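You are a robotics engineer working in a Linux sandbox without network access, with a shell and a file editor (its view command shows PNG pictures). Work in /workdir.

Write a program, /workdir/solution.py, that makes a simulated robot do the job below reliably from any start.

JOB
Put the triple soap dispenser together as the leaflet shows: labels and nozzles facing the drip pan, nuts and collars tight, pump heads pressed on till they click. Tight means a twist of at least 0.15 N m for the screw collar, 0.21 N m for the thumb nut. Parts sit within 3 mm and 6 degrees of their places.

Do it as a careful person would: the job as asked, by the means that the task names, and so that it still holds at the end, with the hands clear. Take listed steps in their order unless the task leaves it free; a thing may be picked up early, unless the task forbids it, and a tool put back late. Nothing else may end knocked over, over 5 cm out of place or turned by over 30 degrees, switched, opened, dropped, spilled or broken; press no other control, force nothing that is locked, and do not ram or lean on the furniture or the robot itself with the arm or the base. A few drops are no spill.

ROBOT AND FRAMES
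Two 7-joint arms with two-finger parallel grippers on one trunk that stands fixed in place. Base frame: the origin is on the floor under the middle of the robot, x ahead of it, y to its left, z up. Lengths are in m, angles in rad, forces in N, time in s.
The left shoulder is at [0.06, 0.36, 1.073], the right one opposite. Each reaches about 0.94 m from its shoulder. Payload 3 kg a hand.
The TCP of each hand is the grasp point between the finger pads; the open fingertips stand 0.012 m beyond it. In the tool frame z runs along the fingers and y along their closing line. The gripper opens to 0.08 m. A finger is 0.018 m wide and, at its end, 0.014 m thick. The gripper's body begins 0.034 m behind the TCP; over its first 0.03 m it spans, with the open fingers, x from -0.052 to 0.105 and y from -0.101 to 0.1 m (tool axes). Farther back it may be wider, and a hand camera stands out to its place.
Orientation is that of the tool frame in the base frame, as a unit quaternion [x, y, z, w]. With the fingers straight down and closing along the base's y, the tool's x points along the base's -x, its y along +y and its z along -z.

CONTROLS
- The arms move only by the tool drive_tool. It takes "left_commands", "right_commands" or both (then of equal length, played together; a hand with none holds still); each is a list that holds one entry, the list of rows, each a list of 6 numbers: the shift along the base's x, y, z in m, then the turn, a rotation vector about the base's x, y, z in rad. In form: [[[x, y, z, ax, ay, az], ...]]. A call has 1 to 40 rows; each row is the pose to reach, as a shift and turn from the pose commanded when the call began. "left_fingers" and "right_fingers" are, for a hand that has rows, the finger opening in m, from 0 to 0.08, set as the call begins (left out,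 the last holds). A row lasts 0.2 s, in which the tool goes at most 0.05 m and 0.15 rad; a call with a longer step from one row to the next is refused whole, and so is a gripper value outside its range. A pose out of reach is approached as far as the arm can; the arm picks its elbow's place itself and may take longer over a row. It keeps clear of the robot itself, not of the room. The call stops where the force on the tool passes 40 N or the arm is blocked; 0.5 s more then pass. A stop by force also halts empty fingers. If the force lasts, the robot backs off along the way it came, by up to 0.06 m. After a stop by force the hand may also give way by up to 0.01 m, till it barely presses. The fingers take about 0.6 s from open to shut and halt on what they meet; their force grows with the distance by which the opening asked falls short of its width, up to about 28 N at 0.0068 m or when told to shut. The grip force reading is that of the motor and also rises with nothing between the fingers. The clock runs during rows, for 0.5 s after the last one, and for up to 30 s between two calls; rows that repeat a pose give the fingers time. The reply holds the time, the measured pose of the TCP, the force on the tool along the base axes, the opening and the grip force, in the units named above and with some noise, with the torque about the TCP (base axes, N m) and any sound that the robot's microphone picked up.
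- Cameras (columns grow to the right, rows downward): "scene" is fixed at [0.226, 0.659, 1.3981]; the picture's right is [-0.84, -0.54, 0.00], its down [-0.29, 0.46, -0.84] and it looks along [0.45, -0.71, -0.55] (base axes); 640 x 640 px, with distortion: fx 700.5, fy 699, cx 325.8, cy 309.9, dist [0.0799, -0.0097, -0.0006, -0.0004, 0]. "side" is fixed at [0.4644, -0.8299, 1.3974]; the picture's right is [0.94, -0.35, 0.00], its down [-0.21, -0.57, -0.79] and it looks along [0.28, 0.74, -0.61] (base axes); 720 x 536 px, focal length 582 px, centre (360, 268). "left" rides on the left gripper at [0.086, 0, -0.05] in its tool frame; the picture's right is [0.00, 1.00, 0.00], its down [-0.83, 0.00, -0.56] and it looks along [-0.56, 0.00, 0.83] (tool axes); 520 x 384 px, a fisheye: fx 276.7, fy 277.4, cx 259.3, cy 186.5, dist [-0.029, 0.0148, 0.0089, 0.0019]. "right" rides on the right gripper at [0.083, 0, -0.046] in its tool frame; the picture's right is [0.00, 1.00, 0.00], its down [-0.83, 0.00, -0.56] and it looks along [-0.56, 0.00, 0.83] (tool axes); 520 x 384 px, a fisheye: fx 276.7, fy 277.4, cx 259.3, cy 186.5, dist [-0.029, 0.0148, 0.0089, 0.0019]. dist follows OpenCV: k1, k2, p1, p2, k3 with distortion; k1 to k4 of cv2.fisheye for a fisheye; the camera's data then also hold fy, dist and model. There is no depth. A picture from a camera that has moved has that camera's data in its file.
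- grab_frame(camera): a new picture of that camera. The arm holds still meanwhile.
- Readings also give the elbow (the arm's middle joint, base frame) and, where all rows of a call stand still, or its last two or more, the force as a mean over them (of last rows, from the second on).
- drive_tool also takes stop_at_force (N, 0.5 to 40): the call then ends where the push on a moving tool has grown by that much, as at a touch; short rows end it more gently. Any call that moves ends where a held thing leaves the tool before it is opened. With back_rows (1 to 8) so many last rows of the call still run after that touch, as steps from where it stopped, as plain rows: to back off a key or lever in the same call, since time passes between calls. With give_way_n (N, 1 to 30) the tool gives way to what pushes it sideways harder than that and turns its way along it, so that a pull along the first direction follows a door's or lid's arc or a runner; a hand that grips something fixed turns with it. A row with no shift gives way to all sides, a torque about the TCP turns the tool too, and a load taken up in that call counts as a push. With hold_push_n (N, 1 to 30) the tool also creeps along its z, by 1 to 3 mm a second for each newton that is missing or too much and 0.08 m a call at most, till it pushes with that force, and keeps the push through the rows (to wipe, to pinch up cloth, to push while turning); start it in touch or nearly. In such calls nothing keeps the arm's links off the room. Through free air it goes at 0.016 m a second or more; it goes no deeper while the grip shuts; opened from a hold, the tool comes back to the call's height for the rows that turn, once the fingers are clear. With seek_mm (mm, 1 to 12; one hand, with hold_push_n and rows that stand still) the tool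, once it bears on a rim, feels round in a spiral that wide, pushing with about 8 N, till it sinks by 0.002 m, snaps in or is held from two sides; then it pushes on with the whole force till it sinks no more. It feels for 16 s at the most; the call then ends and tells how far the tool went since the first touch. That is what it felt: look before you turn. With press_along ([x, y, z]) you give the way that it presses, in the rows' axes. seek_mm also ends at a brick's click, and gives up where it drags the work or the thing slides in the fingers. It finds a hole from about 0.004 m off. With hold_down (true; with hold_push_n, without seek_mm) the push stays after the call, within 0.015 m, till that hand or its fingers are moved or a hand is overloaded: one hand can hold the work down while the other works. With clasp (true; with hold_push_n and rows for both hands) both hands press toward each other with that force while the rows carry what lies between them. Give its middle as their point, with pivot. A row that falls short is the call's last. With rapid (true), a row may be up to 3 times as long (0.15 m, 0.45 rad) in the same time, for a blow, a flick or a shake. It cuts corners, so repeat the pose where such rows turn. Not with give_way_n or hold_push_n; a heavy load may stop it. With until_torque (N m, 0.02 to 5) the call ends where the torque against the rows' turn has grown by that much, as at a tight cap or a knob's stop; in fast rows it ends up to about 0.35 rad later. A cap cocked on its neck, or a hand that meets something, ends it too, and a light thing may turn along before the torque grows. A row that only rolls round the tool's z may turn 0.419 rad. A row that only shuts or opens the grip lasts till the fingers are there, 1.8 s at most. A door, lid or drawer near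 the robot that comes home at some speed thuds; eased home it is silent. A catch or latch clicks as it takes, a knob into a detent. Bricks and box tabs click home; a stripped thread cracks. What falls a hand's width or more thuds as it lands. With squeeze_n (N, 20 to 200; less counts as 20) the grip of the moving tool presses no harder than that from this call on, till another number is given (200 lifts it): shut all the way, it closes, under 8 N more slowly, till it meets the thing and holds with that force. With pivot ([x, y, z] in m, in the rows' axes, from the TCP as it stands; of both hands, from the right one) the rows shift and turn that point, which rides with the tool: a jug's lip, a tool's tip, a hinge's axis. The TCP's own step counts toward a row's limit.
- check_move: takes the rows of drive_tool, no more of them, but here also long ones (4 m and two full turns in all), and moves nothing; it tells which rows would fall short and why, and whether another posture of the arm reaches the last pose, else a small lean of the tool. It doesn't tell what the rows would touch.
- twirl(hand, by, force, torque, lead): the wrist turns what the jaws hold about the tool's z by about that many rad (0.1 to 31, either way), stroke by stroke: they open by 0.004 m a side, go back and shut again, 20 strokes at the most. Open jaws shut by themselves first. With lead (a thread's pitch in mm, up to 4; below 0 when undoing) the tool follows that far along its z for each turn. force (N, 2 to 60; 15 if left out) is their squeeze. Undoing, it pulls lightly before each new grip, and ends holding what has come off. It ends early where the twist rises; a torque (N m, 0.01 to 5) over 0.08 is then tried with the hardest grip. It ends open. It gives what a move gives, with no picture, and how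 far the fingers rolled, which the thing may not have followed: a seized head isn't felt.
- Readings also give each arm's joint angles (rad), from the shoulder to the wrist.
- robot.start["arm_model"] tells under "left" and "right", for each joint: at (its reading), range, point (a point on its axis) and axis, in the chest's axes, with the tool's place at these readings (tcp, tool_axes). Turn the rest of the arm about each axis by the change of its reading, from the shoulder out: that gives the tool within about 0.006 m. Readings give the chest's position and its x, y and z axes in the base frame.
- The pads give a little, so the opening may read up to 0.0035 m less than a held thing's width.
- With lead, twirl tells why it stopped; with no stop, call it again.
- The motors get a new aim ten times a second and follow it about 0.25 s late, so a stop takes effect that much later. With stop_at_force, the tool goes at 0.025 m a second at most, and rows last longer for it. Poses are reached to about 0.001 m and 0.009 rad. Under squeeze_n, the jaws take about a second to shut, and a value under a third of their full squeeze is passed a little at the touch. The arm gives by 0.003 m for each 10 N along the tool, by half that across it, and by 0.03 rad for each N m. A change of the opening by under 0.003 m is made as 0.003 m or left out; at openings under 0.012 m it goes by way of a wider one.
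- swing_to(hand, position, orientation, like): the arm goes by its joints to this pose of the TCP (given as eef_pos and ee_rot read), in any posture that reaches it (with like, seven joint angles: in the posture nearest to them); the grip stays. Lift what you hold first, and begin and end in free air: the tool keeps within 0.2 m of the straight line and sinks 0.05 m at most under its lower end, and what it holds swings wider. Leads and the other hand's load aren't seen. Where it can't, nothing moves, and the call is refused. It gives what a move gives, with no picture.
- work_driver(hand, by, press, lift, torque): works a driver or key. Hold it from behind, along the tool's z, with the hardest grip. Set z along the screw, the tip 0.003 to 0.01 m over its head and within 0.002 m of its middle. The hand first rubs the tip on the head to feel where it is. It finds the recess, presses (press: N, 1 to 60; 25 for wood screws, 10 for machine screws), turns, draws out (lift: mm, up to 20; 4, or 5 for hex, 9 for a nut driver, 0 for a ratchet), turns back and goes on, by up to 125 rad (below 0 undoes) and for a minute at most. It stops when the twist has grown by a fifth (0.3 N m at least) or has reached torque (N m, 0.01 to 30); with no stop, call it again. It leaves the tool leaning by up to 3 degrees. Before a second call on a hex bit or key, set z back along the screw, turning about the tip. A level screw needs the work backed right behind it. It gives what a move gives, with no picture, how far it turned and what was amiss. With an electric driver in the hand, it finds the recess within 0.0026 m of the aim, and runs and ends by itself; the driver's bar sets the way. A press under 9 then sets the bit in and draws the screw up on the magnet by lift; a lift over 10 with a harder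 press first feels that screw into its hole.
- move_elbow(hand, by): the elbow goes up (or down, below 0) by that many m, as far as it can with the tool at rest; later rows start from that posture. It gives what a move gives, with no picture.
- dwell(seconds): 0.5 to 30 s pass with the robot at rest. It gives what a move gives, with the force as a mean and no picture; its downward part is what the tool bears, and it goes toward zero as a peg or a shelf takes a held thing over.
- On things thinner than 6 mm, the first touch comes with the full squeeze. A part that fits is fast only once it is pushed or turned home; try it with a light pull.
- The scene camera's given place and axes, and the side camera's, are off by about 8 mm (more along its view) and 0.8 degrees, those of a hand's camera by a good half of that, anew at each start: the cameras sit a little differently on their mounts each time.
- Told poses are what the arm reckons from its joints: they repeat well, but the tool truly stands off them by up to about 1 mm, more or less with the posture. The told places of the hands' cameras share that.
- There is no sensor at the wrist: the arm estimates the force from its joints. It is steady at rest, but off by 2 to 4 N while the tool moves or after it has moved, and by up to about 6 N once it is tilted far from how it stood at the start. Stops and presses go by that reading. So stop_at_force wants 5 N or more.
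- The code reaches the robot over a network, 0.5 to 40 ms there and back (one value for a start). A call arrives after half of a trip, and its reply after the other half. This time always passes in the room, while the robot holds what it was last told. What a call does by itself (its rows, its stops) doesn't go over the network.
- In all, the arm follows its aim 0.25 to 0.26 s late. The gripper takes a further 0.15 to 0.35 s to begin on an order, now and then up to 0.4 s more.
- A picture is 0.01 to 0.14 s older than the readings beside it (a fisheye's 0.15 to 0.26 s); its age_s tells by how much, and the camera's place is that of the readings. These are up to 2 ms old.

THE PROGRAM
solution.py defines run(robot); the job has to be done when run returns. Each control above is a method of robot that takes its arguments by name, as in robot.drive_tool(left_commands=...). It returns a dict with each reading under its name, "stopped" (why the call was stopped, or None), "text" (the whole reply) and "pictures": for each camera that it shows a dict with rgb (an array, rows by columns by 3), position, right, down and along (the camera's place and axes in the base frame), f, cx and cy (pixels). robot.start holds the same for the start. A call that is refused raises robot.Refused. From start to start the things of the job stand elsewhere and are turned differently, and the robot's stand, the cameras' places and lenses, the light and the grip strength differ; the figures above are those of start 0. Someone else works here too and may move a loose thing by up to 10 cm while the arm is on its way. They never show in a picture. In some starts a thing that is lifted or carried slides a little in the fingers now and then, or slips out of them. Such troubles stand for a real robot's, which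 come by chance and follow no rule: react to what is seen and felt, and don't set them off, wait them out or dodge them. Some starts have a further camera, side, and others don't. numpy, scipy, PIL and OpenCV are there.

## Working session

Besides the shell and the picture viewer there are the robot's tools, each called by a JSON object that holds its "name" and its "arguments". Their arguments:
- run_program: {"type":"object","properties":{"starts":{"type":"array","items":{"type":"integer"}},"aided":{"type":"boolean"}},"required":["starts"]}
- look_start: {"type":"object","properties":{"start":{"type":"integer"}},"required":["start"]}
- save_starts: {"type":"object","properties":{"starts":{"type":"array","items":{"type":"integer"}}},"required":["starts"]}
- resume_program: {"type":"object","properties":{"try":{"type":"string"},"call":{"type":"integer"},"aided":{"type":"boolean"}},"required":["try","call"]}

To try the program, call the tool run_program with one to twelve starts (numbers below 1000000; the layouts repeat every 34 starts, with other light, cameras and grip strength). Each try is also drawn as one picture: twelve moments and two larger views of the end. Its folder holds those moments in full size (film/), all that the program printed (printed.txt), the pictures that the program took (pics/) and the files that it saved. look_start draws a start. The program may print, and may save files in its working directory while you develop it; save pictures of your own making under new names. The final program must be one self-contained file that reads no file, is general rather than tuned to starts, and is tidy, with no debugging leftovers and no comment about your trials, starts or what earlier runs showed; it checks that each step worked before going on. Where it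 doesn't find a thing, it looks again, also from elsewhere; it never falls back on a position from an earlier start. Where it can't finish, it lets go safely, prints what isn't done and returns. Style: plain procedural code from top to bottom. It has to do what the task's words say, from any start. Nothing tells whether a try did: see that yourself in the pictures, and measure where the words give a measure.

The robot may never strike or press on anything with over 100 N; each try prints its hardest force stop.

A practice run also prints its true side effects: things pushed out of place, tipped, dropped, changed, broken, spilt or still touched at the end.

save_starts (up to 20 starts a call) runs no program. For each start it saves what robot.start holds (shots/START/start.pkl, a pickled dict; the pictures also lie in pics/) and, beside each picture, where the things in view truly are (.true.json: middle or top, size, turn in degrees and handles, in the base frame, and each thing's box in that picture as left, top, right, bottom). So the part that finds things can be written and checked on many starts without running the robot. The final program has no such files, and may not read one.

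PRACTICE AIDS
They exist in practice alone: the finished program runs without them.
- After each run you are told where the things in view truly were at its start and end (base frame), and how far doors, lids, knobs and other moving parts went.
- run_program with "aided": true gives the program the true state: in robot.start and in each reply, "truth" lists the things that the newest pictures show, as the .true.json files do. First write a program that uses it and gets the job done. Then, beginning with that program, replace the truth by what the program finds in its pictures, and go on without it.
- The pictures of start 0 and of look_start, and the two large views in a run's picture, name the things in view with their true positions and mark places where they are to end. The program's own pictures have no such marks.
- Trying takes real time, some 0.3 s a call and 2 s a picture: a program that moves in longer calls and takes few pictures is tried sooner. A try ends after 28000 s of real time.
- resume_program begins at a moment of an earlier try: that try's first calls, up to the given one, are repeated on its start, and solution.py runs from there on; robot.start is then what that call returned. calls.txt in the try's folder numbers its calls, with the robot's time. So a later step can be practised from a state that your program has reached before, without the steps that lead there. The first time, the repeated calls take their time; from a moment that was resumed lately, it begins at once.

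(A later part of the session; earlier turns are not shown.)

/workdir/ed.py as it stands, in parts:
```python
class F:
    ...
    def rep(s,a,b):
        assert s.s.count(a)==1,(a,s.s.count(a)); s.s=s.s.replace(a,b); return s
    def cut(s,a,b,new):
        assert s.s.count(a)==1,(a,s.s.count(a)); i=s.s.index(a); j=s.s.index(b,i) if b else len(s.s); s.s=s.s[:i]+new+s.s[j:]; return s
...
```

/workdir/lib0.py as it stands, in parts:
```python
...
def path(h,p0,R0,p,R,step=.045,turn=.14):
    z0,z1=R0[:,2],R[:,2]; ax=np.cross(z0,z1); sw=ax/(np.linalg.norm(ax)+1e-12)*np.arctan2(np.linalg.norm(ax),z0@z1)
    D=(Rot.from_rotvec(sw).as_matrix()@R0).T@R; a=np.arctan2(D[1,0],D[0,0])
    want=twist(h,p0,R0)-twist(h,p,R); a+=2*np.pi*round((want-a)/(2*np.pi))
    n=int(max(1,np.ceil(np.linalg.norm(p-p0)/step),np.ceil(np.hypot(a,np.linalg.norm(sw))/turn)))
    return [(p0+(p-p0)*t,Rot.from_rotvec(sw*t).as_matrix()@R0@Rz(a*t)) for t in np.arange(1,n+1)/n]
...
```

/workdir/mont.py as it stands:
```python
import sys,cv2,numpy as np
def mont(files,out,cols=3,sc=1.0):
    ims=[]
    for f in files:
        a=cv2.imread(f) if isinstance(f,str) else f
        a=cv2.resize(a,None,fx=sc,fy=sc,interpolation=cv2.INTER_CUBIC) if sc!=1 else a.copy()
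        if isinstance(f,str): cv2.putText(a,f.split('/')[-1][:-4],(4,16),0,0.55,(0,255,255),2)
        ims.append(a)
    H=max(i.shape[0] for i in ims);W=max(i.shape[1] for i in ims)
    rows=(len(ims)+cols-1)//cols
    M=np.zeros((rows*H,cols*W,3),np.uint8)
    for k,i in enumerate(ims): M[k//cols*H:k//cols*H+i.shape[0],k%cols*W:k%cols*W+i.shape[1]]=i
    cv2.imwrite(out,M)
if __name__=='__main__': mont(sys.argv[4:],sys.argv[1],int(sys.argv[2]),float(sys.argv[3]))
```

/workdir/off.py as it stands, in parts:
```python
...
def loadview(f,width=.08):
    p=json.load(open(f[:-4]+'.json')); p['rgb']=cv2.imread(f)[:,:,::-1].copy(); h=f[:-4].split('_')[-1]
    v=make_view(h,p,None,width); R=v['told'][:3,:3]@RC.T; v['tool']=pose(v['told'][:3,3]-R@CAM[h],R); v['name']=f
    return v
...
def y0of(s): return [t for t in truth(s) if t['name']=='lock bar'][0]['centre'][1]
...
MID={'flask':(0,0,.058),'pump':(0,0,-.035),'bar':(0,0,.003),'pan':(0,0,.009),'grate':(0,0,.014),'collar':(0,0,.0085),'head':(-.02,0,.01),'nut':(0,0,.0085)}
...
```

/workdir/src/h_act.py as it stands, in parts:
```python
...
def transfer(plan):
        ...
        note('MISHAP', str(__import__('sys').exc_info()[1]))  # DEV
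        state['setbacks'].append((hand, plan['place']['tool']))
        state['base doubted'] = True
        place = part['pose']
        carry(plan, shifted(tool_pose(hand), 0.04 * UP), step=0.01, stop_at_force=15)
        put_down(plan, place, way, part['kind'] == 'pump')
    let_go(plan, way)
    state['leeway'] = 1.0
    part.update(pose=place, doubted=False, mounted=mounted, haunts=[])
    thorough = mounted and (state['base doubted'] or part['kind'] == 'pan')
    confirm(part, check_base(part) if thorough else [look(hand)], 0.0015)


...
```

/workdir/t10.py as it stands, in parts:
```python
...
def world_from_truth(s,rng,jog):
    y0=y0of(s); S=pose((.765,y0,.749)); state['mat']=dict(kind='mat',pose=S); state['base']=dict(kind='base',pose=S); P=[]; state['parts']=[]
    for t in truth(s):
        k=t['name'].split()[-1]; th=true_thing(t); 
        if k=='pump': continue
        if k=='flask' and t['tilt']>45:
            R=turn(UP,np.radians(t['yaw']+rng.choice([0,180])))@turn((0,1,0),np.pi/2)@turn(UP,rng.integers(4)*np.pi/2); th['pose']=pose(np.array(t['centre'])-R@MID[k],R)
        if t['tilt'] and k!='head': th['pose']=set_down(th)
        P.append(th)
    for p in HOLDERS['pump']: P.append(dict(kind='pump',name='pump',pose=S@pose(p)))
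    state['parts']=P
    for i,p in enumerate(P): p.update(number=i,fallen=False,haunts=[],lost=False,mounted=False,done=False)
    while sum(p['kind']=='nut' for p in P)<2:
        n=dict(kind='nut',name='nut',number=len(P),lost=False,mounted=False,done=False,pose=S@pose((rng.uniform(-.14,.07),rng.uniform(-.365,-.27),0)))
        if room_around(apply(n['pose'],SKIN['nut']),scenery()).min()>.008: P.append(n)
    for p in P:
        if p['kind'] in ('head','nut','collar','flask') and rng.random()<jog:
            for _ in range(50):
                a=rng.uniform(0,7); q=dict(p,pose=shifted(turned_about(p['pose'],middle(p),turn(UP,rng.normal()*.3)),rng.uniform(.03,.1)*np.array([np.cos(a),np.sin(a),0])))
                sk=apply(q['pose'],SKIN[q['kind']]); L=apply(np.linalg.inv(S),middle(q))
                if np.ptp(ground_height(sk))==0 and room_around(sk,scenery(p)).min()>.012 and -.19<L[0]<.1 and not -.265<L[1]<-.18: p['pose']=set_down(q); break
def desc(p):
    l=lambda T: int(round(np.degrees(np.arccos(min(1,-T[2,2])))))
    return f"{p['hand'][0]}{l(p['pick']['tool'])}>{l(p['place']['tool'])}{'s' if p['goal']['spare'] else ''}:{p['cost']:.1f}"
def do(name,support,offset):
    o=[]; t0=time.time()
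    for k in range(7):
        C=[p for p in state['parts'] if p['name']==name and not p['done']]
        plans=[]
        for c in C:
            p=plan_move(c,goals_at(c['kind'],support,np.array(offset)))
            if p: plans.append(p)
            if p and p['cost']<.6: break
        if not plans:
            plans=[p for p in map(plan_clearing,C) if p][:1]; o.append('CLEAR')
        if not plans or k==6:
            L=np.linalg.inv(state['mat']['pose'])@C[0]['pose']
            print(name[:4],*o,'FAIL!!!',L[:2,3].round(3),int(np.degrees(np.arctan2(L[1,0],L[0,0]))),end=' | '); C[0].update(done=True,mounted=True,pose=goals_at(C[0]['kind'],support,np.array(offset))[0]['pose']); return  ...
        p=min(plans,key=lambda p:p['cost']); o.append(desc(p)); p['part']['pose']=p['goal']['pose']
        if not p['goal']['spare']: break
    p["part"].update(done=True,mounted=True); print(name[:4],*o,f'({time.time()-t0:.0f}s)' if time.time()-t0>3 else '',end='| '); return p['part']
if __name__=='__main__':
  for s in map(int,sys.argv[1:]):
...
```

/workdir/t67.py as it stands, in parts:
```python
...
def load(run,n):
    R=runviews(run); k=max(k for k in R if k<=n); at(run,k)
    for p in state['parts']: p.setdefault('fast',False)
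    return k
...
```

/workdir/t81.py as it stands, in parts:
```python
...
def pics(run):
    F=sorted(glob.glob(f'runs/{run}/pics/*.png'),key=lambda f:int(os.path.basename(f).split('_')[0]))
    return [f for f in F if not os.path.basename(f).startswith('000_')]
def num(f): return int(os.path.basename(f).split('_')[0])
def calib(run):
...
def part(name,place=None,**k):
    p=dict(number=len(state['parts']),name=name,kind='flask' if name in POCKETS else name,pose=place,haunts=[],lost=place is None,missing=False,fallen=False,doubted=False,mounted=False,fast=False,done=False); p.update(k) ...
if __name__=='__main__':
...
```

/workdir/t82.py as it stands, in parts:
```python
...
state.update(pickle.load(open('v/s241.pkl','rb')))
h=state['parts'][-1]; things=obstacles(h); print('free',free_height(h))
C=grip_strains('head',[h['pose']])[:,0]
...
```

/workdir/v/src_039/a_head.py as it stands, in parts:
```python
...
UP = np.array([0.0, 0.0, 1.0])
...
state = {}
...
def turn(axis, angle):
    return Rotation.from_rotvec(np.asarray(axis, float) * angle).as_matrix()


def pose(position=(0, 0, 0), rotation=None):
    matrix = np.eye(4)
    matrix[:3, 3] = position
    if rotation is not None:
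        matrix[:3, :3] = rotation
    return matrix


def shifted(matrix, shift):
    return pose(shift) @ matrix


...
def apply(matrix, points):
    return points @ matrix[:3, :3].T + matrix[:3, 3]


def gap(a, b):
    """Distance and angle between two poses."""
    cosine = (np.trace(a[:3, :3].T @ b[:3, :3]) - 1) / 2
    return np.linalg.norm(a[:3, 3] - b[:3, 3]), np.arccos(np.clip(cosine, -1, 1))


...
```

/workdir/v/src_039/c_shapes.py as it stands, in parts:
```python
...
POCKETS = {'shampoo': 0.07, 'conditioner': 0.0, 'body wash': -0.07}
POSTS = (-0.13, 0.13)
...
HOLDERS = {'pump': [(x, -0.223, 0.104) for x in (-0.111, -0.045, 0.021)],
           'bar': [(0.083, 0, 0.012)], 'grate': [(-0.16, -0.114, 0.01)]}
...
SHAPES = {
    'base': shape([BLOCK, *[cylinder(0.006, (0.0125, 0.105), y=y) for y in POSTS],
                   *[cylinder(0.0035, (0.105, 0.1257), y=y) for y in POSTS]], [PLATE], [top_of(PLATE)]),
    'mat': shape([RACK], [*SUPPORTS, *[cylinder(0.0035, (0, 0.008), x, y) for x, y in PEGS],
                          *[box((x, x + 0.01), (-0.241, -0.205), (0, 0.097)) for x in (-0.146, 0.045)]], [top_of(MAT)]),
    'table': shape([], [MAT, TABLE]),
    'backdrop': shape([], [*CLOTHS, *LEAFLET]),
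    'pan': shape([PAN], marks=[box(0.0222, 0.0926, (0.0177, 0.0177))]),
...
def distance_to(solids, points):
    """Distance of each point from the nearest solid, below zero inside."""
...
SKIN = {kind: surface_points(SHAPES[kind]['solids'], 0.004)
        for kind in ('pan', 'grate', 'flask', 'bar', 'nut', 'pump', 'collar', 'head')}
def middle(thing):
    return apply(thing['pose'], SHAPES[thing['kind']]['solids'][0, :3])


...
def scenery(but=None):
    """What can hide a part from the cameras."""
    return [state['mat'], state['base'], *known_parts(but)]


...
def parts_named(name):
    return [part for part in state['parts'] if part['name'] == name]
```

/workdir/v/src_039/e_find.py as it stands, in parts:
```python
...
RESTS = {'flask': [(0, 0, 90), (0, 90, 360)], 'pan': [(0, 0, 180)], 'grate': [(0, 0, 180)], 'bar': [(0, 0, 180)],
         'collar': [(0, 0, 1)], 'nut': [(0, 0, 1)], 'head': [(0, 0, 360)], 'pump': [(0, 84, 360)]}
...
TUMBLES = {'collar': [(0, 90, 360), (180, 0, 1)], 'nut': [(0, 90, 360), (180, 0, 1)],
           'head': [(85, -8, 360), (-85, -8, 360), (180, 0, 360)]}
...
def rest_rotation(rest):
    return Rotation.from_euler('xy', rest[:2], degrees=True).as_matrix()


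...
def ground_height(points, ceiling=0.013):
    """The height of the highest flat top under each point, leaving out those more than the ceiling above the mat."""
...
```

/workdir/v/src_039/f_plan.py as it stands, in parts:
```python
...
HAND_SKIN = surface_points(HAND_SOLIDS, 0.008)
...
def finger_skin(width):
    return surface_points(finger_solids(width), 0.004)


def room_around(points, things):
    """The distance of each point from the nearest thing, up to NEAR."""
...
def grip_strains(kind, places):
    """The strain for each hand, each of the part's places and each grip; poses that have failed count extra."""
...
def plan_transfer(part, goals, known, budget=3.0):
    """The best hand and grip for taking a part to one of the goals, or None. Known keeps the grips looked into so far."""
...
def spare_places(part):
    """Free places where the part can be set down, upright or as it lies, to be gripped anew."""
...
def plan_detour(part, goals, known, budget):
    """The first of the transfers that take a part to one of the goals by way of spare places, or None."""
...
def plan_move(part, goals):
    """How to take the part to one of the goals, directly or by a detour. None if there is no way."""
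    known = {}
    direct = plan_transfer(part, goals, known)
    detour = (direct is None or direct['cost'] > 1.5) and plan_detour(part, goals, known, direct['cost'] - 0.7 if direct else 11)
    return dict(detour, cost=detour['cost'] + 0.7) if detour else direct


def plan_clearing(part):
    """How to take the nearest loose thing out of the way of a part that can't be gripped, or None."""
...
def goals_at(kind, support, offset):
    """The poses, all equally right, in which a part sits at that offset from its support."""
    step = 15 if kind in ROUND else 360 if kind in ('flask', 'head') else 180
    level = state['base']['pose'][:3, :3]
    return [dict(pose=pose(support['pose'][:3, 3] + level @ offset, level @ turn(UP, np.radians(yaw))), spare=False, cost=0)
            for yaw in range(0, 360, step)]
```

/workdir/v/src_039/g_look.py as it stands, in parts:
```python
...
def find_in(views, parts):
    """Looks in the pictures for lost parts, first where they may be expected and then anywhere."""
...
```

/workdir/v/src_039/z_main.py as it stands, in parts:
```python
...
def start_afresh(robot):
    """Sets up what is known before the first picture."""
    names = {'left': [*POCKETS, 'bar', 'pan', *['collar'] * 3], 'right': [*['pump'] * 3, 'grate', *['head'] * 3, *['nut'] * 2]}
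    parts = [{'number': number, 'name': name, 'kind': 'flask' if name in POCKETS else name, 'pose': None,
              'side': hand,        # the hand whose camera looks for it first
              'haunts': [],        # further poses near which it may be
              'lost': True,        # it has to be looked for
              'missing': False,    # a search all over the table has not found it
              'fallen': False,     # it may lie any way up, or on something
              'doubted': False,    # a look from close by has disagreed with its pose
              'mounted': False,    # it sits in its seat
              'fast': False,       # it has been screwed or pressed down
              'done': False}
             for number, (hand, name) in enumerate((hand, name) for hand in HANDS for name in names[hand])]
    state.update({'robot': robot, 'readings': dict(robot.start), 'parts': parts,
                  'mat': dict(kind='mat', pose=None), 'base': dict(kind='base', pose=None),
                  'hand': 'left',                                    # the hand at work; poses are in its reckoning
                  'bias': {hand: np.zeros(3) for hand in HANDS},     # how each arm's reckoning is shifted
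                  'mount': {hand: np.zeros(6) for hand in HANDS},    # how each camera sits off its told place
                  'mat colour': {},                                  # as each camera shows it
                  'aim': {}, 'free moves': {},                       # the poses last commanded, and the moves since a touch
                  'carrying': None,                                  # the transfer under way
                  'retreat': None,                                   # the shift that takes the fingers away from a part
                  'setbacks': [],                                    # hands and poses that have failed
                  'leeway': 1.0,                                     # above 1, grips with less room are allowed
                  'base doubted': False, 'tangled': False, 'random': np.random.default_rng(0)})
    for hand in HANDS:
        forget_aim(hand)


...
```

```bash
cd /workdir && cat > t83.py <<'EOF'
from off import *
_ga=grips_at; fam=[]
def spy(*a,**k):
    r=_ga(*a,**k); fam.append((a[:2],k.get('top'),r)); return r
import off; off.grips_at=spy
palm = HAND_SKIN[HAND_SKIN[:, 2] > -0.05]
for kind,f in dict(flask=flask_grips,pump=pump_grips,collar=collar_grips,nut=nut_grips,head=head_grips).items():
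    fam.clear(); f()
    for a,top,r in fam:
        ok=sum(distance_to(SHAPES[kind]['solids'],apply(g['tool'],np.vstack([finger_skin(g['release']),palm]))).min()>.001 for g in r)
        if ok<len(r): print(kind,a,top,ok,len(r))
EOF
python t83.py
cat > t84.py <<'EOF'
from t81 import *
run='039_start240'; S=calib(run); S=S['left']; state['mat']=dict(kind='mat',pose=S); state['base']=dict(kind='base',pose=S); state['hand']='right'
M=dict(mounted=True,done=True)
def T(name,c,yaw,**k):
    kind='flask' if name in POCKETS else name; R=turn(UP,np.radians(yaw+90)); return part(name,pose(np.array(c)-R@MID[kind],R),**k)
part('pan',S@pose((-.062,0,.012)),**M); part('grate',S@pose((-.062,0,.016)),**M); part('body wash',S@pose((0,-.07,.012)),**M)
T('bar',(.602,-.1,.762),82)
for p in HOLDERS['pump']: part('pump',S@pose(p))
for c in ((.651,.25),(.761,.299),(.82,.315)): T('collar',(*c,.7575),0)
T('head',(.621,-.273,.759),-89);T('head',(.697,-.292,.759),176);T('head',(.81,-.29,.759),-90);T('nut',(.638,-.343,.7575),0);T('nut',(.81,-.35,.7575),0)
for ns in ((298,303,309),(336,342),(360,366),(384,390)):
    f=part('conditioner'); V=[loadview(g) for g in pics(run) if num(g) in ns]; find_in(V,[f]); print(ns,middle(f),f['pose'][:3,:3].T.round(2).tolist(),f['faces'],f['sureness'])
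    pickle.dump(dict(state),open(f'v/s240_{ns[0]}.pkl','wb')); state['parts'].pop()
mont([g for g in pics(run) if num(g) in (276,283,287,298,303,309)],'v/o.png',3)
EOF
python t84.py
```

```text
pump ((0, 0, 0.0165), 0.0135) None 552 792
head ((0, 0, 0.015), 0.0233) None 2090 2266
head ((-0.026, 0, 0.019), 0.0084) None 40 44
head ((-0.04, 0, 0.019), 0.0084) None 42 44
head ((0, 0, 0.0098), 0.0195) (0, 1, 0) 50 52
head ((-0.036, 0, 0.017), 0.0055) (0, 1, 0) 2 52
head ((0, 0, 0.0098), 0.0195) (0, -1, 0) 50 52
head ((-0.036, 0, 0.017), 0.0055) (0, -1, 0) 2 52
head ((0, 0, 0.005), 0.02) (0, 0.001, -1) 400 432
left 0.8038095238095239 [ 0.7658 -0.0006  0.749 ] -0.00024689140070643933
right 0.6770048737261852 [ 0.7664 -0.001   0.749 ] -0.004319562101047003
found conditioner 0.5400108933287661 
(298, 303, 309) [0.6092 0.1173 0.7723] [[-0.99, 0.17, 0.0], [-0.0, -0.0, -1.0], [-0.17, -0.99, 0.0]] [ 0.7882 -0.0175  0.45    0.45  ] [2.0091 5.2627 0.     0.    ]
found conditioner 0.39602849513201066 
(336, 342) [ 0.6166 -0.461   0.7638] [[0.82, 0.57, -0.0], [-0.0, 0.0, 1.0], [0.57, -0.82, 0.0]] [ 0.45    0.45    0.45   -0.2062] [0.     0.     0.     5.1514]
found conditioner 0.45596571065786146 
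(360, 366) [ 0.6162 -0.4618  0.7632] [[0.19, 0.98, -0.0], [0.0, -0.0, 1.0], [0.98, -0.19, -0.0]] [0.45   0.45   0.45   0.1174] [0.     0.     0.     4.9548]
found conditioner 0.3995628384718506 
(384, 390) [ 0.6162 -0.4613  0.7635] [[0.83, 0.56, 0.0], [-0.0, -0.0, 1.0], [0.56, -0.83, -0.0]] [ 0.45    0.45    0.45   -0.0159] [0.     0.     0.     4.9428]
```

View /workdir/v/o.png

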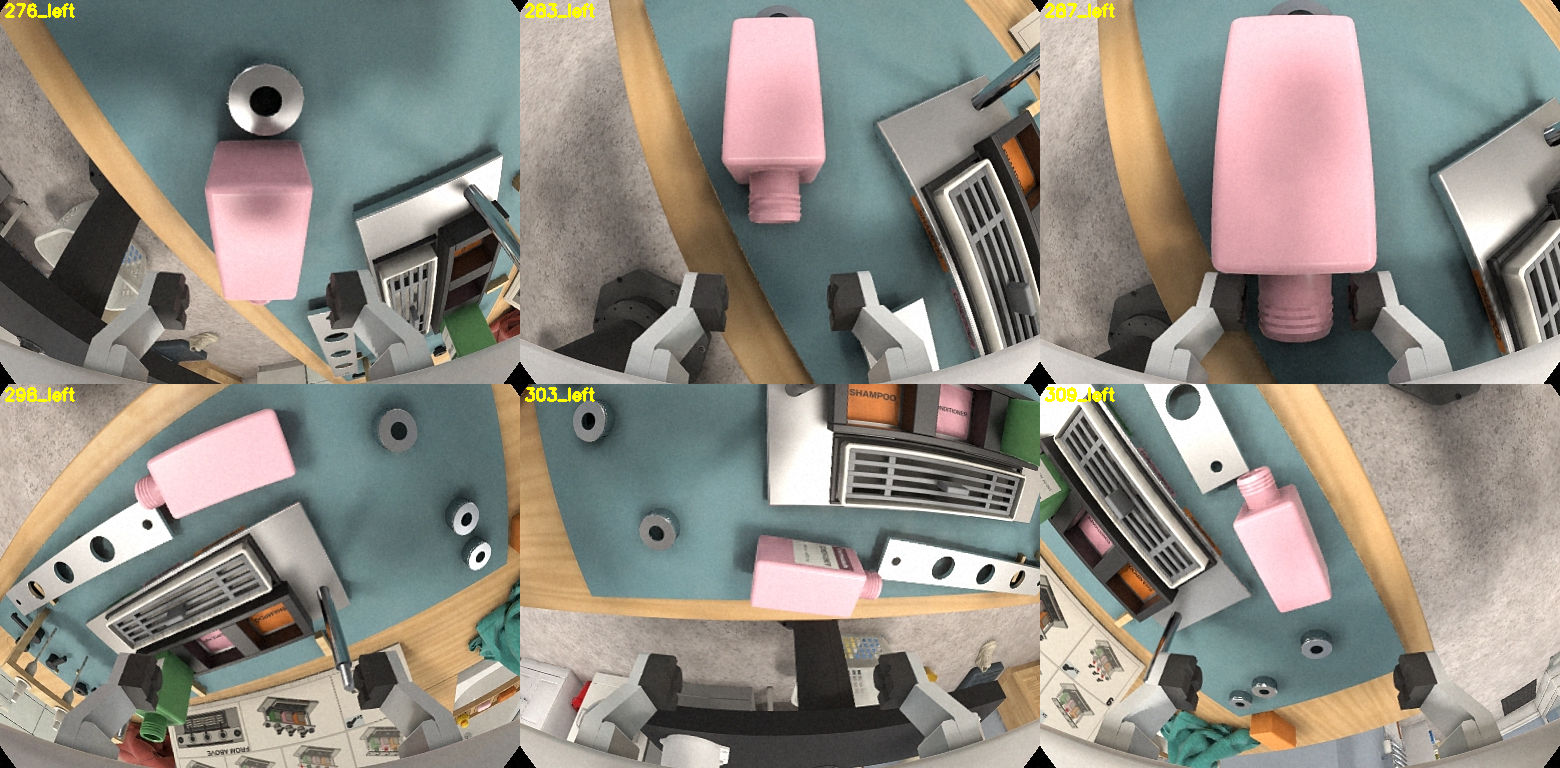

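```bash
cd /workdir && cat > t85.py <<'EOF'
from off import *
import t10
for n in (298,336,360):
    state.update(pickle.load(open(f'v/s240_{n}.pkl','rb')))
    f=state['parts'][-1]; G=goals_at('flask',state['base'],np.array((0,0,.012))); print('==',n)
    for k in range(6):
        t=time.time(); p=plan_move(f,G)
        if not p: print('none'); break
        print(t10.desc(p),p['goal']['pose'][:3,3].round(3),p['goal']['pose'][:3,2].round(2),p['grip']['tool'][:3,3].round(3),'%.1fs'%(time.time()-t)); f['pose']=p['goal']['pose']
        if not p['goal']['spare']: break
EOF
python t85.py
```

```text
== 298
r0>0s:4.1 [ 0.59  -0.423  0.763] [ 0.58 -0.82  0.  ] [-0.    -0.008  0.045] 3.9s
r0>0s:4.1 [ 0.571 -0.453  0.763] [ 0.99 -0.17  0.  ] [-0.    -0.008  0.045] 4.1s
r0>0s:4.1 [ 0.59  -0.423  0.763] [ 0.58 -0.82  0.  ] [-0.    -0.008  0.045] 4.2s
r0>0s:4.1 [ 0.571 -0.453  0.763] [ 0.99 -0.17  0.  ] [-0.    -0.008  0.045] 4.3s
r0>0s:4.1 [ 0.59  -0.423  0.763] [ 0.58 -0.82  0.  ] [-0.    -0.008  0.045] 4.2s
r0>0s:4.1 [ 0.571 -0.453  0.763] [ 0.99 -0.17  0.  ] [-0.    -0.008  0.045] 4.2s
== 336
r45>45s:2.8 [0.616 0.079 0.749] [-0. -0.  1.] [0.    0.    0.108] 2.5s
r0>0:0.2 [ 0.766 -0.001  0.761] [-0. -0.  1.] [0.    0.    0.108] 0.0s
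== 360
r33>57s:2.8 [0.616 0.079 0.749] [-0. -0.  1.] [0.    0.    0.108] 3.0s
r0>0:0.2 [ 0.766 -0.001  0.761] [-0. -0.  1.] [0.    0.    0.108] 0.0s
```

```bash
cd /workdir && cat > t86.py <<'EOF'
from off import *
import off,t10
state.update(pickle.load(open('v/s240_298.pkl','rb')))
f=state['parts'][-1]; G=goals_at('flask',state['base'],np.array((0,0,.012)))
_pt=plan_transfer
def spy(part,goals,known,budget=3.0):
    p=_pt(part,goals,known,budget); print('  from',part['pose'][:3,3].round(3),part['pose'][:3,2].round(2),len(goals),'b%.1f'%budget,'->',p and (t10.desc(p),p['goal']['pose'][:3,3].round(3),p['goal']['pose'][:3,2].round(2),round(float(p['goal']['cost']),2))); return p
off.plan_transfer=spy
for k in range(2):
    p=plan_move(f,G); f['pose']=p['goal']['pose']; print('chosen',t10.desc(p)); print(f['pose'])
EOF
python t86.py
```

```text
  from [0.617 0.162 0.772] [-0.17 -0.99  0.  ] 1 b3.0 -> None
  from [0.617 0.162 0.772] [-0.17 -0.99  0.  ] 148 b11.0 -> ('r0>0s:2.0', array([0.59 , 0.152, 0.772]), array([ 0.58, -0.82,  0.  ]), 1.65)
  from [0.59  0.152 0.772] [ 0.58 -0.82  0.  ] 93 b5.5 -> ('l33>57s:3.5', array([0.616, 0.324, 0.749]), array([-0., -0.,  1.]), 1.2)
  from [0.617 0.162 0.772] [-0.17 -0.99  0.  ] 148 b3.8 -> ('l0>0s:2.0', array([0.59 , 0.187, 0.772]), array([ 0.58, -0.82,  0.  ]), 1.68)
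  from [0.59  0.187 0.772] [ 0.58 -0.82  0.  ] 93 b5.5 -> ('l33>57s:3.5', array([0.616, 0.289, 0.749]), array([-0., -0.,  1.]), 1.2)
  from [0.617 0.162 0.772] [-0.17 -0.99  0.  ] 148 b3.8 -> ('r0>0s:2.0', array([ 0.694, -0.416,  0.763]), array([-0.17, -0.99,  0.  ]), 1.7)
  from [ 0.694 -0.416  0.763] [-0.17 -0.99  0.  ] 93 b5.5 -> ('r45>45s:3.1', array([ 0.616, -0.461,  0.74 ]), array([-0., -0.,  1.]), 1.2)
  from [0.617 0.162 0.772] [-0.17 -0.99  0.  ] 148 b3.4 -> ('r0>0s:2.0', array([ 0.66 , -0.423,  0.763]), array([ 0.58, -0.82,  0.  ]), 1.7)
  from [ 0.66  -0.423  0.763] [ 0.58 -0.82  0.  ] 93 b5.5 -> ('r33>57s:3.1', array([ 0.616, -0.461,  0.74 ]), array([-0., -0.,  1.]), 1.2)
  from [0.617 0.162 0.772] [-0.17 -0.99  0.  ] 148 b3.4 -> ('r0>0s:2.0', array([ 0.624, -0.416,  0.763]), array([-0.17, -0.99,  0.  ]), 1.7)
  from [ 0.624 -0.416  0.763] [-0.17 -0.99  0.  ] 93 b5.5 -> ('r45>45s:3.1', array([ 0.616, -0.461,  0.74 ]), array([-0., -0.,  1.]), 1.2)
  from [0.617 0.162 0.772] [-0.17 -0.99  0.  ] 148 b3.4 -> ('r0>0s:2.0', array([ 0.59 , -0.423,  0.763]), array([ 0.58, -0.82,  0.  ]), 1.71)
  from [ 0.59  -0.423  0.763] [ 0.58 -0.82  0.  ] 93 b5.5 -> ('r45>45s:3.1', array([0.616, 0.114, 0.749]), array([-0., -0.,  1.]), 1.2)
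  from [0.617 0.162 0.772] [-0.17 -0.99  0.  ] 148 b3.4 -> ('l0>0s:2.0', array([0.59 , 0.222, 0.772]), array([ 0.58, -0.82,  0.  ]), 1.72)
  from [0.59  0.222 0.772] [ 0.58 -0.82  0.  ] 93 b5.5 -> None
  from [0.617 0.162 0.772] [-0.17 -0.99  0.  ] 148 b3.4 -> ('r0>0s:2.1', array([0.642, 0.077, 0.772]), array([-0.58,  0.82,  0.  ]), 1.61)
  from [0.642 0.077 0.772] [-0.58  0.82  0.  ] 93 b5.5 -> ('r33>57s:3.1', array([ 0.616, -0.461,  0.74 ]), array([-0., -0.,  1.]), 1.2)
chosen r0>0s:4.1
[[-0.8174 -0.      0.576   0.5896]
 [-0.576  -0.0001 -0.8174 -0.4233]
 [ 0.0001 -1.      0.      0.7634]
 [ 0.      0.      0.      1.    ]]
  from [ 0.59  -0.423  0.763] [ 0.58 -0.82  0.  ] 1 b3.0 -> None
  from [ 0.59  -0.423  0.763] [ 0.58 -0.82  0.  ] 147 b11.0 -> ('r0>0s:1.9', array([0.642, 0.077, 0.772]), array([-0.58,  0.82,  0.  ]), 1.61)
  from [0.642 0.077 0.772] [-0.58  0.82  0.  ] 93 b5.5 -> ('r33>57s:3.1', array([ 0.616, -0.461,  0.74 ]), array([-0., -0.,  1.]), 1.2)
  from [ 0.59  -0.423  0.763] [ 0.58 -0.82  0.  ] 147 b3.4 -> ('r0>0s:2.0', array([0.59 , 0.152, 0.772]), array([ 0.58, -0.82,  0.  ]), 1.65)
  from [0.59  0.152 0.772] [ 0.58 -0.82  0.  ] 93 b5.5 -> ('l33>57s:3.5', array([0.616, 0.289, 0.749]), array([-0., -0.,  1.]), 1.2)
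  from [ 0.59  -0.423  0.763] [ 0.58 -0.82  0.  ] 147 b3.4 -> ('r0>0s:2.0', array([0.642, 0.112, 0.772]), array([-0.58,  0.82,  0.  ]), 1.67)
  from [0.642 0.112 0.772] [-0.58  0.82  0.  ] 93 b5.5 -> ('r36>57s:3.3', array([ 0.616, -0.461,  0.74 ]), array([-0., -0.,  1.]), 1.2)
  from [ 0.59  -0.423  0.763] [ 0.58 -0.82  0.  ] 147 b3.4 -> ('r0>0s:2.0', array([0.59 , 0.187, 0.772]), array([ 0.58, -0.82,  0.  ]), 1.68)
  from [0.59  0.187 0.772] [ 0.58 -0.82  0.  ] 93 b5.5 -> ('l33>57s:3.5', array([0.616, 0.289, 0.749]), array([-0., -0.,  1.]), 1.2)
  from [ 0.59  -0.423  0.763] [ 0.58 -0.82  0.  ] 147 b3.4 -> ('r0>0s:2.0', array([ 0.694, -0.416,  0.763]), array([-0.17, -0.99,  0.  ]), 1.7)
  from [ 0.694 -0.416  0.763] [-0.17 -0.99  0.  ] 93 b5.5 -> ('r45>45s:3.1', array([ 0.616, -0.461,  0.74 ]), array([-0., -0.,  1.]), 1.2)
  from [ 0.59  -0.423  0.763] [ 0.58 -0.82  0.  ] 147 b3.4 -> ('r0>0s:2.0', array([ 0.66 , -0.423,  0.763]), array([ 0.58, -0.82,  0.  ]), 1.7)
  from [ 0.66  -0.423  0.763] [ 0.58 -0.82  0.  ] 93 b5.5 -> ('r33>57s:3.1', array([ 0.616, -0.461,  0.74 ]), array([-0., -0.,  1.]), 1.2)
  from [ 0.59  -0.423  0.763] [ 0.58 -0.82  0.  ] 147 b3.4 -> ('r0>0s:2.0', array([ 0.624, -0.416,  0.763]), array([-0.17, -0.99,  0.  ]), 1.7)
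  from [ 0.624 -0.416  0.763] [-0.17 -0.99  0.  ] 93 b5.5 -> ('r45>45s:3.1', array([ 0.616, -0.461,  0.74 ]), array([-0., -0.,  1.]), 1.2)
  from [ 0.59  -0.423  0.763] [ 0.58 -0.82  0.  ] 147 b3.4 -> ('r0>0s:2.0', array([ 0.571, -0.453,  0.763]), array([ 0.99, -0.17,  0.  ]), 1.72)
  from [ 0.571 -0.453  0.763] [ 0.99 -0.17  0.  ] 93 b5.5 -> ('r33>57s:3.1', array([ 0.616, -0.461,  0.74 ]), array([-0., -0.,  1.]), 1.2)
chosen r0>0s:4.1
[[-0.1707  0.      0.9853  0.5709]
 [-0.9853 -0.0001 -0.1707 -0.4528]
 [ 0.0001 -1.      0.      0.7634]
 [ 0.      0.      0.      1.    ]]
```

```bash
cd /workdir && sed -n '891,901p;934,948p' runs/039_start241/calls.txt | tr '\n' ';'; PYTHONPATH=. python - <<'EOF'
from ed import F
with F('f') as f:
    f.rep("((-0.036, 0, 0.017), 0.0055))):","((-0.029, 0, 0.017), 0.0055))):")
    f.cut("def plan_detour(","def plan_move(",'''def plan_detour(part, goals, known, budget):
    """The first of the transfers that take a part to one of the goals by way of spare places, or None.

    Places that leave it no more upright count the more, the more detours it has made."""
    kind = part['kind']
    places = [place for place in spare_places(part) if gap(place, part['pose'])[0] > 0.01 or gap(place, part['pose'])[1] > 0.5]
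    if not places:
        return None
    rises = [place[2, 2] > part['pose'][2, 2] + 0.4 for place in places]
    goals = goals + [dict(pose=place, spare=True, cost=1.2 * (2 - place[2, 2])) for place in itertools.compress(places, rises)]
    last = grip_strains(kind, [goal['pose'] for goal in goals]) + [[goal['cost']] for goal in goals]
    least = (grip_strains(kind, places) + last.min(1, keepdims=True)).min((0, 2))
    best = None
    for rising, tries, toll in ((True, 4, 0), (False, 8, 0.7 * part['detours'] * any(rises))):
        stops = [dict(pose=place, spare=True, cost=toll + cost + 0.3 * gap(place, goals[0]['pose'])[0])
                 for place, cost, rise in zip(places, least, rises) if rise == rising]
        for _ in range(tries):
            plan = stops and plan_transfer(part, stops, known, budget + (0 if best else toll))
            if not plan:
                break
            onward = plan_transfer(dict(part, pose=plan['goal']['pose']), goals, known, 5.5)
            plan['cost'] += toll + (onward['cost'] if onward else 7) - plan['goal']['cost']
            plan['goal']['cost'] = np.inf
            if plan['cost'] < budget + (0 if best else toll):
                best, budget = plan, plan['cost']
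    return best


''')
EOF
sed -n '/^def plan_detour/,/^def plan_clearing/p' src/f_plan.py | tail -16; cat ed.py
```

```text
891 1893.2 s drive_tool;892 1894.2 s dwell;893 1894.2 s grab_frame;894 1923.9 s drive_tool;895 1926.8 s drive_tool;896 1931.5 s drive_tool;897 1932.5 s dwell;898 1932.5 s grab_frame;899 1933.4 s drive_tool;900 1936.0 s drive_tool;901 1937.0 s dwell;934 1987.9 s drive_tool;935 1989.6 s drive_tool;936 1991.1 s drive_tool;937 1992.1 s dwell;938 1992.1 s grab_frame;939 1993.6 s drive_tool;940 1996.5 s drive_tool;941 1997.2 s drive_tool;942 2000.0 s drive_tool;943 2002.9 s drive_tool;944 2003.6 s drive_tool;945 2004.3 s drive_tool;946 2005.0 s drive_tool;947 2006.3 s drive_tool;948 2008.0 s drive_tool;            plan['cost'] += toll + (onward['cost'] if onward else 7) - plan['goal']['cost']
            plan['goal']['cost'] = np.inf
            if plan['cost'] < budget + (0 if best else toll):
                best, budget = plan, plan['cost']
    return best


def plan_move(part, goals):
    """How to take the part to one of the goals, directly or by a detour. None if there is no way."""
    known = {}
    direct = plan_transfer(part, goals, known)
    detour = (direct is None or direct['cost'] > 1.5) and plan_detour(part, goals, known, direct['cost'] - 0.7 if direct else 11)
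    return dict(detour, cost=detour['cost'] + 0.7) if detour else direct


def plan_clearing(part):
class F:
    def __init__(s,name):
        import glob; s.f=glob.glob('/workdir/src/%s_*.py'%name)[0]; s.s=open(s.f).read()
    def rep(s,a,b):
        assert s.s.count(a)==1,(a,s.s.count(a)); s.s=s.s.replace(a,b); return s
    def cut(s,a,b,new):
        assert s.s.count(a)==1,(a,s.s.count(a)); i=s.s.index(a); j=s.s.index(b,i) if b else len(s.s); s.s=s.s[:i]+new+s.s[j:]; return s
    def __enter__(s): return s
    def __exit__(s,t,*a):
        if t is None: open(s.f,'w').write(s.s)
```

```bash
cd /workdir && PYTHONPATH=. python - <<'EOF'
from ed import F
with F('f') as f:
    f.rep("(False, 8, 0.7 * part['detours'] * any(rises))):","(False, 8, 0.7 * part['detours'])):")
    f.rep("plan_transfer(part, stops, known, budget + (0 if best else toll))","plan_transfer(part, stops, known, budget)")
    f.rep("if plan['cost'] < budget + (0 if best else toll):","if plan['cost'] < budget:")
    f.rep("Places that leave it no more upright count the more, the more detours it has made.","A place that leaves the part no more upright costs more with each detour, so that it doesn't go round in circles.")
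with F('h') as f:
    f.rep("part.update(pose=place, doubted=False, mounted=mounted, haunts=[])","part.update(pose=place, doubted=False, mounted=mounted, haunts=[], detours=part['detours'] + goal['spare'])")
with F('z') as f:
    f.rep("              'lost': True, ","              'detours': 0,        # how often it has been taken to a spare place\n              'lost': True, ")
s=open('t10.py').read()
s=s.replace("p.update(number=i,","p.update(number=i,detours=0,").replace("n=dict(kind='nut',","n=dict(detours=0,kind='nut',").replace("p['part']['pose']=p['goal']['pose']\n","p['part']['pose']=p['goal']['pose']; p['part']['detours']+=1\n")
open('t10.py','w').write(s)
s=open('t85.py').read().replace("f=state['parts'][-1];","f=state['parts'][-1]; f['detours']=1;").replace("f['pose']=p['goal']['pose']","f['pose']=p['goal']['pose']; f['detours']+=1"); open('t85.py','w').write(s)
s=open('t82.py').read().replace("h=state['parts'][-1];","h=state['parts'][-1]; h['detours']=0;"); open('t82.py','w').write(s)
s=open('t81.py').read().replace("haunts=[],","haunts=[],detours=0,"); open('t81.py','w').write(s)
EOF
python t85.py; python t82.py | grep -A1 "^1 "; python - <<'EOF'
import glob,os
for run in ('039_start241',):
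    F=sorted((f for f in glob.glob(f'runs/{run}/pics/*.png') if not os.path.basename(f).startswith('000_')),key=lambda f:int(os.path.basename(f).split('_')[0]))
    C=[l.split() for l in open(f'runs/{run}/calls.txt') if l[0].isdigit()]
    G=[c for c in C if c[3]=='grab_frame']; print(len(F),len(G))
    M={g[0]:os.path.basename(f) for f,g in zip(F,G)}
    print(' '.join(f"{c[1]}:{M.get(c[0],c[3][:2])}" for c in C if 1790<float(c[1])<2030))
EOF
```

```text
== 298
l33>57s:2.9 [0.616 0.184 0.749] [-0. -0.  1.] [-0.    -0.007  0.086] 0.9s
l0>0:0.2 [ 0.766 -0.001  0.761] [-0. -0.  1.] [0.    0.    0.108] 0.0s
== 336
r45>45s:2.8 [0.616 0.079 0.749] [-0. -0.  1.] [0.    0.    0.108] 0.8s
r0>0:0.2 [ 0.766 -0.001  0.761] [-0. -0.  1.] [0.    0.    0.108] 0.0s
== 360
r33>57s:2.8 [0.616 0.079 0.749] [-0. -0.  1.] [0.    0.    0.108] 0.7s
r0>0:0.2 [ 0.766 -0.001  0.761] [-0. -0.  1.] [0.    0.    0.108] 0.0s
1 4.947216172620776 22.974332332611084
1.3 4.831116971398527 22.725282669067383
206 206
1790.3:dr 1791.3:dw 1791.3:899_right.png 1792.1:dr 1795.0:dr 1795.8:dr 1796.8:dw 1796.8:904_right.png 1797.7:dr 1800.7:dr 1801.5:dr 1802.5:dw 1802.5:909_right.png 1803.7:dr 1805.6:dr 1806.3:dr 1807.3:dw 1807.3:914_right.png 1808.1:dr 1812.4:dr 1813.1:dr 1814.1:dw 1814.1:919_right.png 1814.9:dr 1819.4:dr 1821.9:dr 1822.6:dr 1823.6:dw 1823.6:925_right.png 1854.8:dr 1859.4:dr 1860.5:dr 1865.2:dr 1866.2:dw 1866.2:932_right.png 1867.0:dr 1869.7:dr 1870.7:dw 1870.7:936_right.png 1872.8:dr 1873.9:dr 1875.4:dr 1876.5:dr 1878.0:dr 1879.0:dr 1879.8:dr 1880.8:dw 1880.8:945_right.png 1881.5:dr 1886.0:dr 1887.1:dr 1887.8:dr 1888.8:dw 1888.8:951_right.png 1889.6:dr 1892.5:dr 1893.2:dr 1894.2:dw 1894.2:956_right.png 1923.9:dr 1926.8:dr 1931.5:dr 1932.5:dw 1932.5:961_right.png 1933.4:dr 1936.0:dr 1937.0:dw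 1937.0:965_right.png 1937.9:dr 1940.0:dr 1941.3:dr 1942.7:dr 1946.2:dr 1947.5:dr 1948.5:dw 1948.5:973_right.png 1950.0:dr 1951.5:dr 1953.4:dr 1954.7:dr 1955.7:dw 1955.7:980_right.png 1962.7:dr 1965.6:dr 1970.5:dr 1971.5:dw 1971.5:985_right.png 1972.3:dr 1975.0:dr 1976.0:dw 1976.0:989_right.png 1978.1:dr 1979.2:dr 1980.8:dr 1982.9:dr 1983.6:dr 1984.6:dw 1984.6:996_right.png 1986.1:dr 1987.9:dr 1989.6:dr 1991.1:dr 1992.1:dw 1992.1:1002_right.png 1993.6:dr 1996.5:dr 1997.2:dr 2000.0:dr 2002.9:dr 2003.6:dr 2004.3:dr 2005.0:dr 2006.3:dr 2008.0:dr 2008.9:dr 2009.6:dr 2010.6:dw 2010.6:1016_right.png 2011.3:dr 2015.7:dr 2016.4:dr 2017.5:dw 2017.5:1021_right.png 2018.2:dr 2022.7:dr 2026.0:dr 2026.8:dr 2027.8:dw 2027.8:1027_right.png
```

```bash
cd /workdir && cat > t87.py <<'EOF'
from off import *
import t10
def stage(s,kind,rng):
    t10.world_from_truth(s,rng,0); S=state['base']['pose']; state['leeway']=1.0
    def put(name,off):
        p=[p for p in state['parts'] if p['name']==name and not p['done']][0]; p.update(pose=S@pose(off),done=True,mounted=True); return p
    seq=[('pan',(-.062,0,.012)),('grate',(-.062,0,.016))]+[(n,(0,y,.012)) for n,y in reversed(POCKETS.items())]+[('bar',(0,0,.104))]+[('nut',(0,y,.1175)) for y in POSTS]
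    seq+=[('pump',(0,y,.128)) for y in POCKETS.values()]+[('collar',(0,y,.1215)) for y in reversed(POCKETS.values())]+[('head',(0,y,.152)) for y in POCKETS.values()]
    idx=[i for i,(n,_) in enumerate(seq) if ('flask' if n in POCKETS else n)==kind]; i=rng.choice(idx)
    for n,o in seq[:i]: put(n,np.array(o)-(0,0,{'nut':.007,'collar':.006,'head':.006}.get(n,0)))
    if kind=='flask': parts_named('bar')[0]['pose']=S@pose((-.163,-.099,.01),turn(UP,np.radians(-7)))
    n,o=seq[i]; C=[p for p in state['parts'] if p['name']==n and not p['done']]
    return C[rng.integers(len(C))],np.array(o)
def drop(p,rng):
    S=state['mat']['pose']; kind=p['kind']; R=RESTS[kind]+TUMBLES.get(kind,[])
    home=apply(np.linalg.inv(S),middle(p))
    for _ in range(2000):
        r=R[rng.integers(len(R))]
        if kind=='flask' and rng.random()<.6: r=R[1]
        t=rng.random()**1.5; c=home[:2]*(1-t)+t*np.array([-.1,home[1]*.3])+rng.normal(size=2)*.035
        if not(-.2<c[0]<.1) or abs(c[1])>.52: continue
        rot=turn(UP,rng.uniform(0,7))@rest_rotation(r)@(turn(UP,rng.integers(4)*np.pi/2) if kind=='flask' else np.eye(3))
        pl=S@pose((*c,0),rot)@pose(-SHAPES[kind]['solids'][0,:3]); sk=apply(pl,SKIN[kind]); g=ground_height(sk)
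        if np.ptp(g)>0: continue
        pl=shifted(pl,(g[0]-sk[:,2].min())*UP); sk=apply(pl,SKIN[kind])
        if room_around(sk,[dict(state['mat'],kind='backdrop'),*scenery(p)]).min()>.002: p['pose']=pl; return r,c
def chain(p,off):
    o=[]
    for k in range(9):
        plan=plan_move(p,goals_at(p['kind'],state['base'],off)) or plan_clearing(p)
        if not plan:
            if state['leeway']>1.25: return False,o
            state['leeway']=1.3; o.append('LEE'); continue
        o.append(('' if plan['part'] is p else 'C:')+t10.desc(plan)); plan['part']['pose']=plan['goal']['pose']; plan['part']['detours']+=1; state['leeway']=1.0
        if not plan['goal']['spare']: return True,o
    return False,o+['LOOP']
def case(kind,seed):
    rng=np.random.default_rng(seed); s=int(rng.integers(34)); p,off=stage(s,kind,rng); r,c=drop(p,rng); return s,p,off,r,c
if __name__=='__main__':
    kind=sys.argv[1]
    for seed in range(int(sys.argv[2]),int(sys.argv[3])):
        t=time.time(); s,p,off,r,c=case(kind,seed); ok,o=chain(p,off)
        print(kind,seed,'L%d y0=%.2f'%(s,y0of(s)),r[:2],c.round(3),'ok' if ok else 'FAIL',*o,'%.0fs'%(time.time()-t),flush=True)
EOF
(timeout 560 python t87.py flask 0 70 > v/mc_flask.txt 2>&1 &) ; timeout 560 python t87.py head 0 60 > v/mc_head.txt 2>&1; wc -l v/mc_*.txt; cat v/mc_flask.txt | awk 'NF>13 || /FAIL|LEE|C:/'; cat v/mc_head.txt | awk 'NF>13 || /FAIL|LEE|C:/'
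```

```text
  70 v/mc_flask.txt
   9 v/mc_head.txt
  79 total
flask 20 L30 y0=-0.10 (0, 90) [-0.001  0.242] ok C:l12>12s:0.6 l0>0s:3.4 l36>57:2.4 4s
flask 42 L3 y0=-0.20 (0, 90) [0.076 0.217] FAIL C:l0>0s:0.6 C:r0>0s:0.1 C:l0>0s:0.3 LEE 7s
flask 65 L5 y0=0.00 (0, 90) [-0.035  0.213] ok C:l0>0s:0.4 C:l0>0s:0.1 l33>57s:2.9 r0>0:0.0 4s
head 0 L28 y0=0.00 (180, 0) [-0.029 -0.216] FAIL C:r12>12s:1.1 C:r18>18s:1.3 LEE 60s
head 2 L28 y0=0.00 (180, 0) [-0.071 -0.185] FAIL C:r18>18s:1.2 LEE 56s
head 3 L27 y0=0.00 (180, 0) [-0.119 -0.235] FAIL C:r12>12s:1.1 LEE 49s
head 4 L24 y0=-0.05 (180, 0) [ 0.025 -0.313] ok r0>0s:6.5 r45>50s:6.8 l40>45s:3.9 r0>0:0.2 179s
head 5 L22 y0=0.00 (180, 0) [ 0.038 -0.268] ok r45>50s:6.9 l28>57s:3.4 r0>0:0.4 104s
head 6 L15 y0=0.00 (85, -8) [ 0.032 -0.193] FAIL C:r45>45s:2.6 LEE 27s
head 7 L32 y0=0.00 (180, 0) [-0.118 -0.206] FAIL LEE 30s
```

```bash
cd /workdir; pgrep -af t87; cat v/mc_head.txt; grep -c ok v/mc_flask.txt; diff -r src v/src_039
```

```text
head 0 L28 y0=0.00 (180, 0) [-0.029 -0.216] FAIL C:r12>12s:1.1 C:r18>18s:1.3 LEE 60s
head 1 L16 y0=0.10 (0, 0) [-0.105 -0.157] ok l12>12s:2.1 l0>0:0.1 18s
head 2 L28 y0=0.00 (180, 0) [-0.071 -0.185] FAIL C:r18>18s:1.2 LEE 56s
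head 3 L27 y0=0.00 (180, 0) [-0.119 -0.235] FAIL C:r12>12s:1.1 LEE 49s
head 4 L24 y0=-0.05 (180, 0) [ 0.025 -0.313] ok r0>0s:6.5 r45>50s:6.8 l40>45s:3.9 r0>0:0.2 179s
head 5 L22 y0=0.00 (180, 0) [ 0.038 -0.268] ok r45>50s:6.9 l28>57s:3.4 r0>0:0.4 104s
head 6 L15 y0=0.00 (85, -8) [ 0.032 -0.193] FAIL C:r45>45s:2.6 LEE 27s
head 7 L32 y0=0.00 (180, 0) [-0.118 -0.206] FAIL LEE 30s
head 8 L24 y0=-0.05 (0, 0) [-0.014 -0.325] ok r0>0:0.2 0s
69
diff -r src/f_plan.py v/src_039/f_plan.py
161c161
<     for side, (point, width) in itertools.product((1, -1), (((0, 0, 0.0098), 0.0195), ((-0.029, 0, 0.017), 0.0055))):
---
>     for side, (point, width) in itertools.product((1, -1), (((0, 0, 0.0098), 0.0195), ((-0.036, 0, 0.017), 0.0055))):
306,308c306
<     """The first of the transfers that take a part to one of the goals by way of spare places, or None.
< 
<     A place that leaves the part no more upright costs more with each detour, so that it doesn't go round in circles."""
---
>     """The first of the transfers that take a part to one of the goals by way of spare places, or None."""
313,314c311,312
<     rises = [place[2, 2] > part['pose'][2, 2] + 0.4 for place in places]
<     goals = goals + [dict(pose=place, spare=True, cost=1.2 * (2 - place[2, 2])) for place in itertools.compress(places, rises)]
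---
>     more_upright = [place for place in places if place[2, 2] > part['pose'][2, 2] + 0.4]
>     goals = goals + [dict(pose=place, spare=True, cost=1.2 * (2 - place[2, 2])) for place in more_upright]
316a315,316
>     stops = [dict(pose=place, spare=True, cost=cost + 0.3 * gap(place, goals[0]['pose'])[0])
>              for place, cost in zip(places, least)]
318,329c318,326
<     for rising, tries, toll in ((True, 4, 0), (False, 8, 0.7 * part['detours'])):
<         stops = [dict(pose=place, spare=True, cost=toll + cost + 0.3 * gap(place, goals[0]['pose'])[0])
<                  for place, cost, rise in zip(places, least, rises) if rise == rising]
<         for _ in range(tries):
<             plan = stops and plan_transfer(part, stops, known, budget)
<             if not plan:
<                 break
<             onward = plan_transfer(dict(part, pose=plan['goal']['pose']), goals, known, 5.5)
<             plan['cost'] += toll + (onward['cost'] if onward else 7) - plan['goal']['cost']
<             plan['goal']['cost'] = np.inf
<             if plan['cost'] < budget:
<                 best, budget = plan, plan['cost']
---
>     for _ in range(8):
>         plan = plan_transfer(part, stops, known, best['cost'] if best else budget)
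>         if plan is None:
>             break
>         onward = plan_transfer(dict(part, pose=plan['goal']['pose']), goals, known, 5.5)
>         plan['cost'] += (onward['cost'] if onward else 7) - plan['goal']['cost']
>         plan['goal']['cost'] = np.inf
>         if plan['cost'] < (best['cost'] if best else budget):
>             best = plan
diff -r src/h_act.py v/src_039/h_act.py
243c243
<     part.update(pose=place, doubted=False, mounted=mounted, haunts=[], detours=part['detours'] + goal['spare'])
---
>     part.update(pose=place, doubted=False, mounted=mounted, haunts=[])
diff -r src/z_main.py v/src_039/z_main.py
11d10
<               'detours': 0,        # how often it has been taken to a spare place
```

```bash
cd /workdir; (timeout 540 python t10.py $(seq 0 2 33) > v/all_a.txt 2>&1 &); timeout 540 python t10.py $(seq 1 2 33) > v/all_b.txt 2>&1; sleep 20; cat v/all_a.txt v/all_b.txt | grep -c "^=="; cat v/all_a.txt v/all_b.txt | grep -c "FAIL\|Error\|CLEAR"; cat v/all_a.txt v/all_b.txt | tr '|' '\n' | grep -E "s:.*s:|FAIL|CLEAR|:[3-9]\."; pgrep -af t10
```

```text
17
1
 nut CLEAR r18>18s:1.3 r24>24:1.5 (7s)
 body l0>0s:4.1 l33>57s:2.6 r0>0:0.0 
 body l0>0s:4.1 l33>57s:2.6 r0>0:0.0 
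 sham l0>0s:4.1 l55>35s:2.5 l0>0:0.0 (3s)
 cond l33>57s:3.2 l0>0:0.0 (3s)
 sham l0>0s:4.1 l33>57s:2.6 l0>0:0.0 (3s)
 body l36>57s:3.6 r0>0:0.0 
18484 timeout 540 python t10.py 0 2 4 6 8 10 12 14 16 18 20 22 24 26 28 30 32
```

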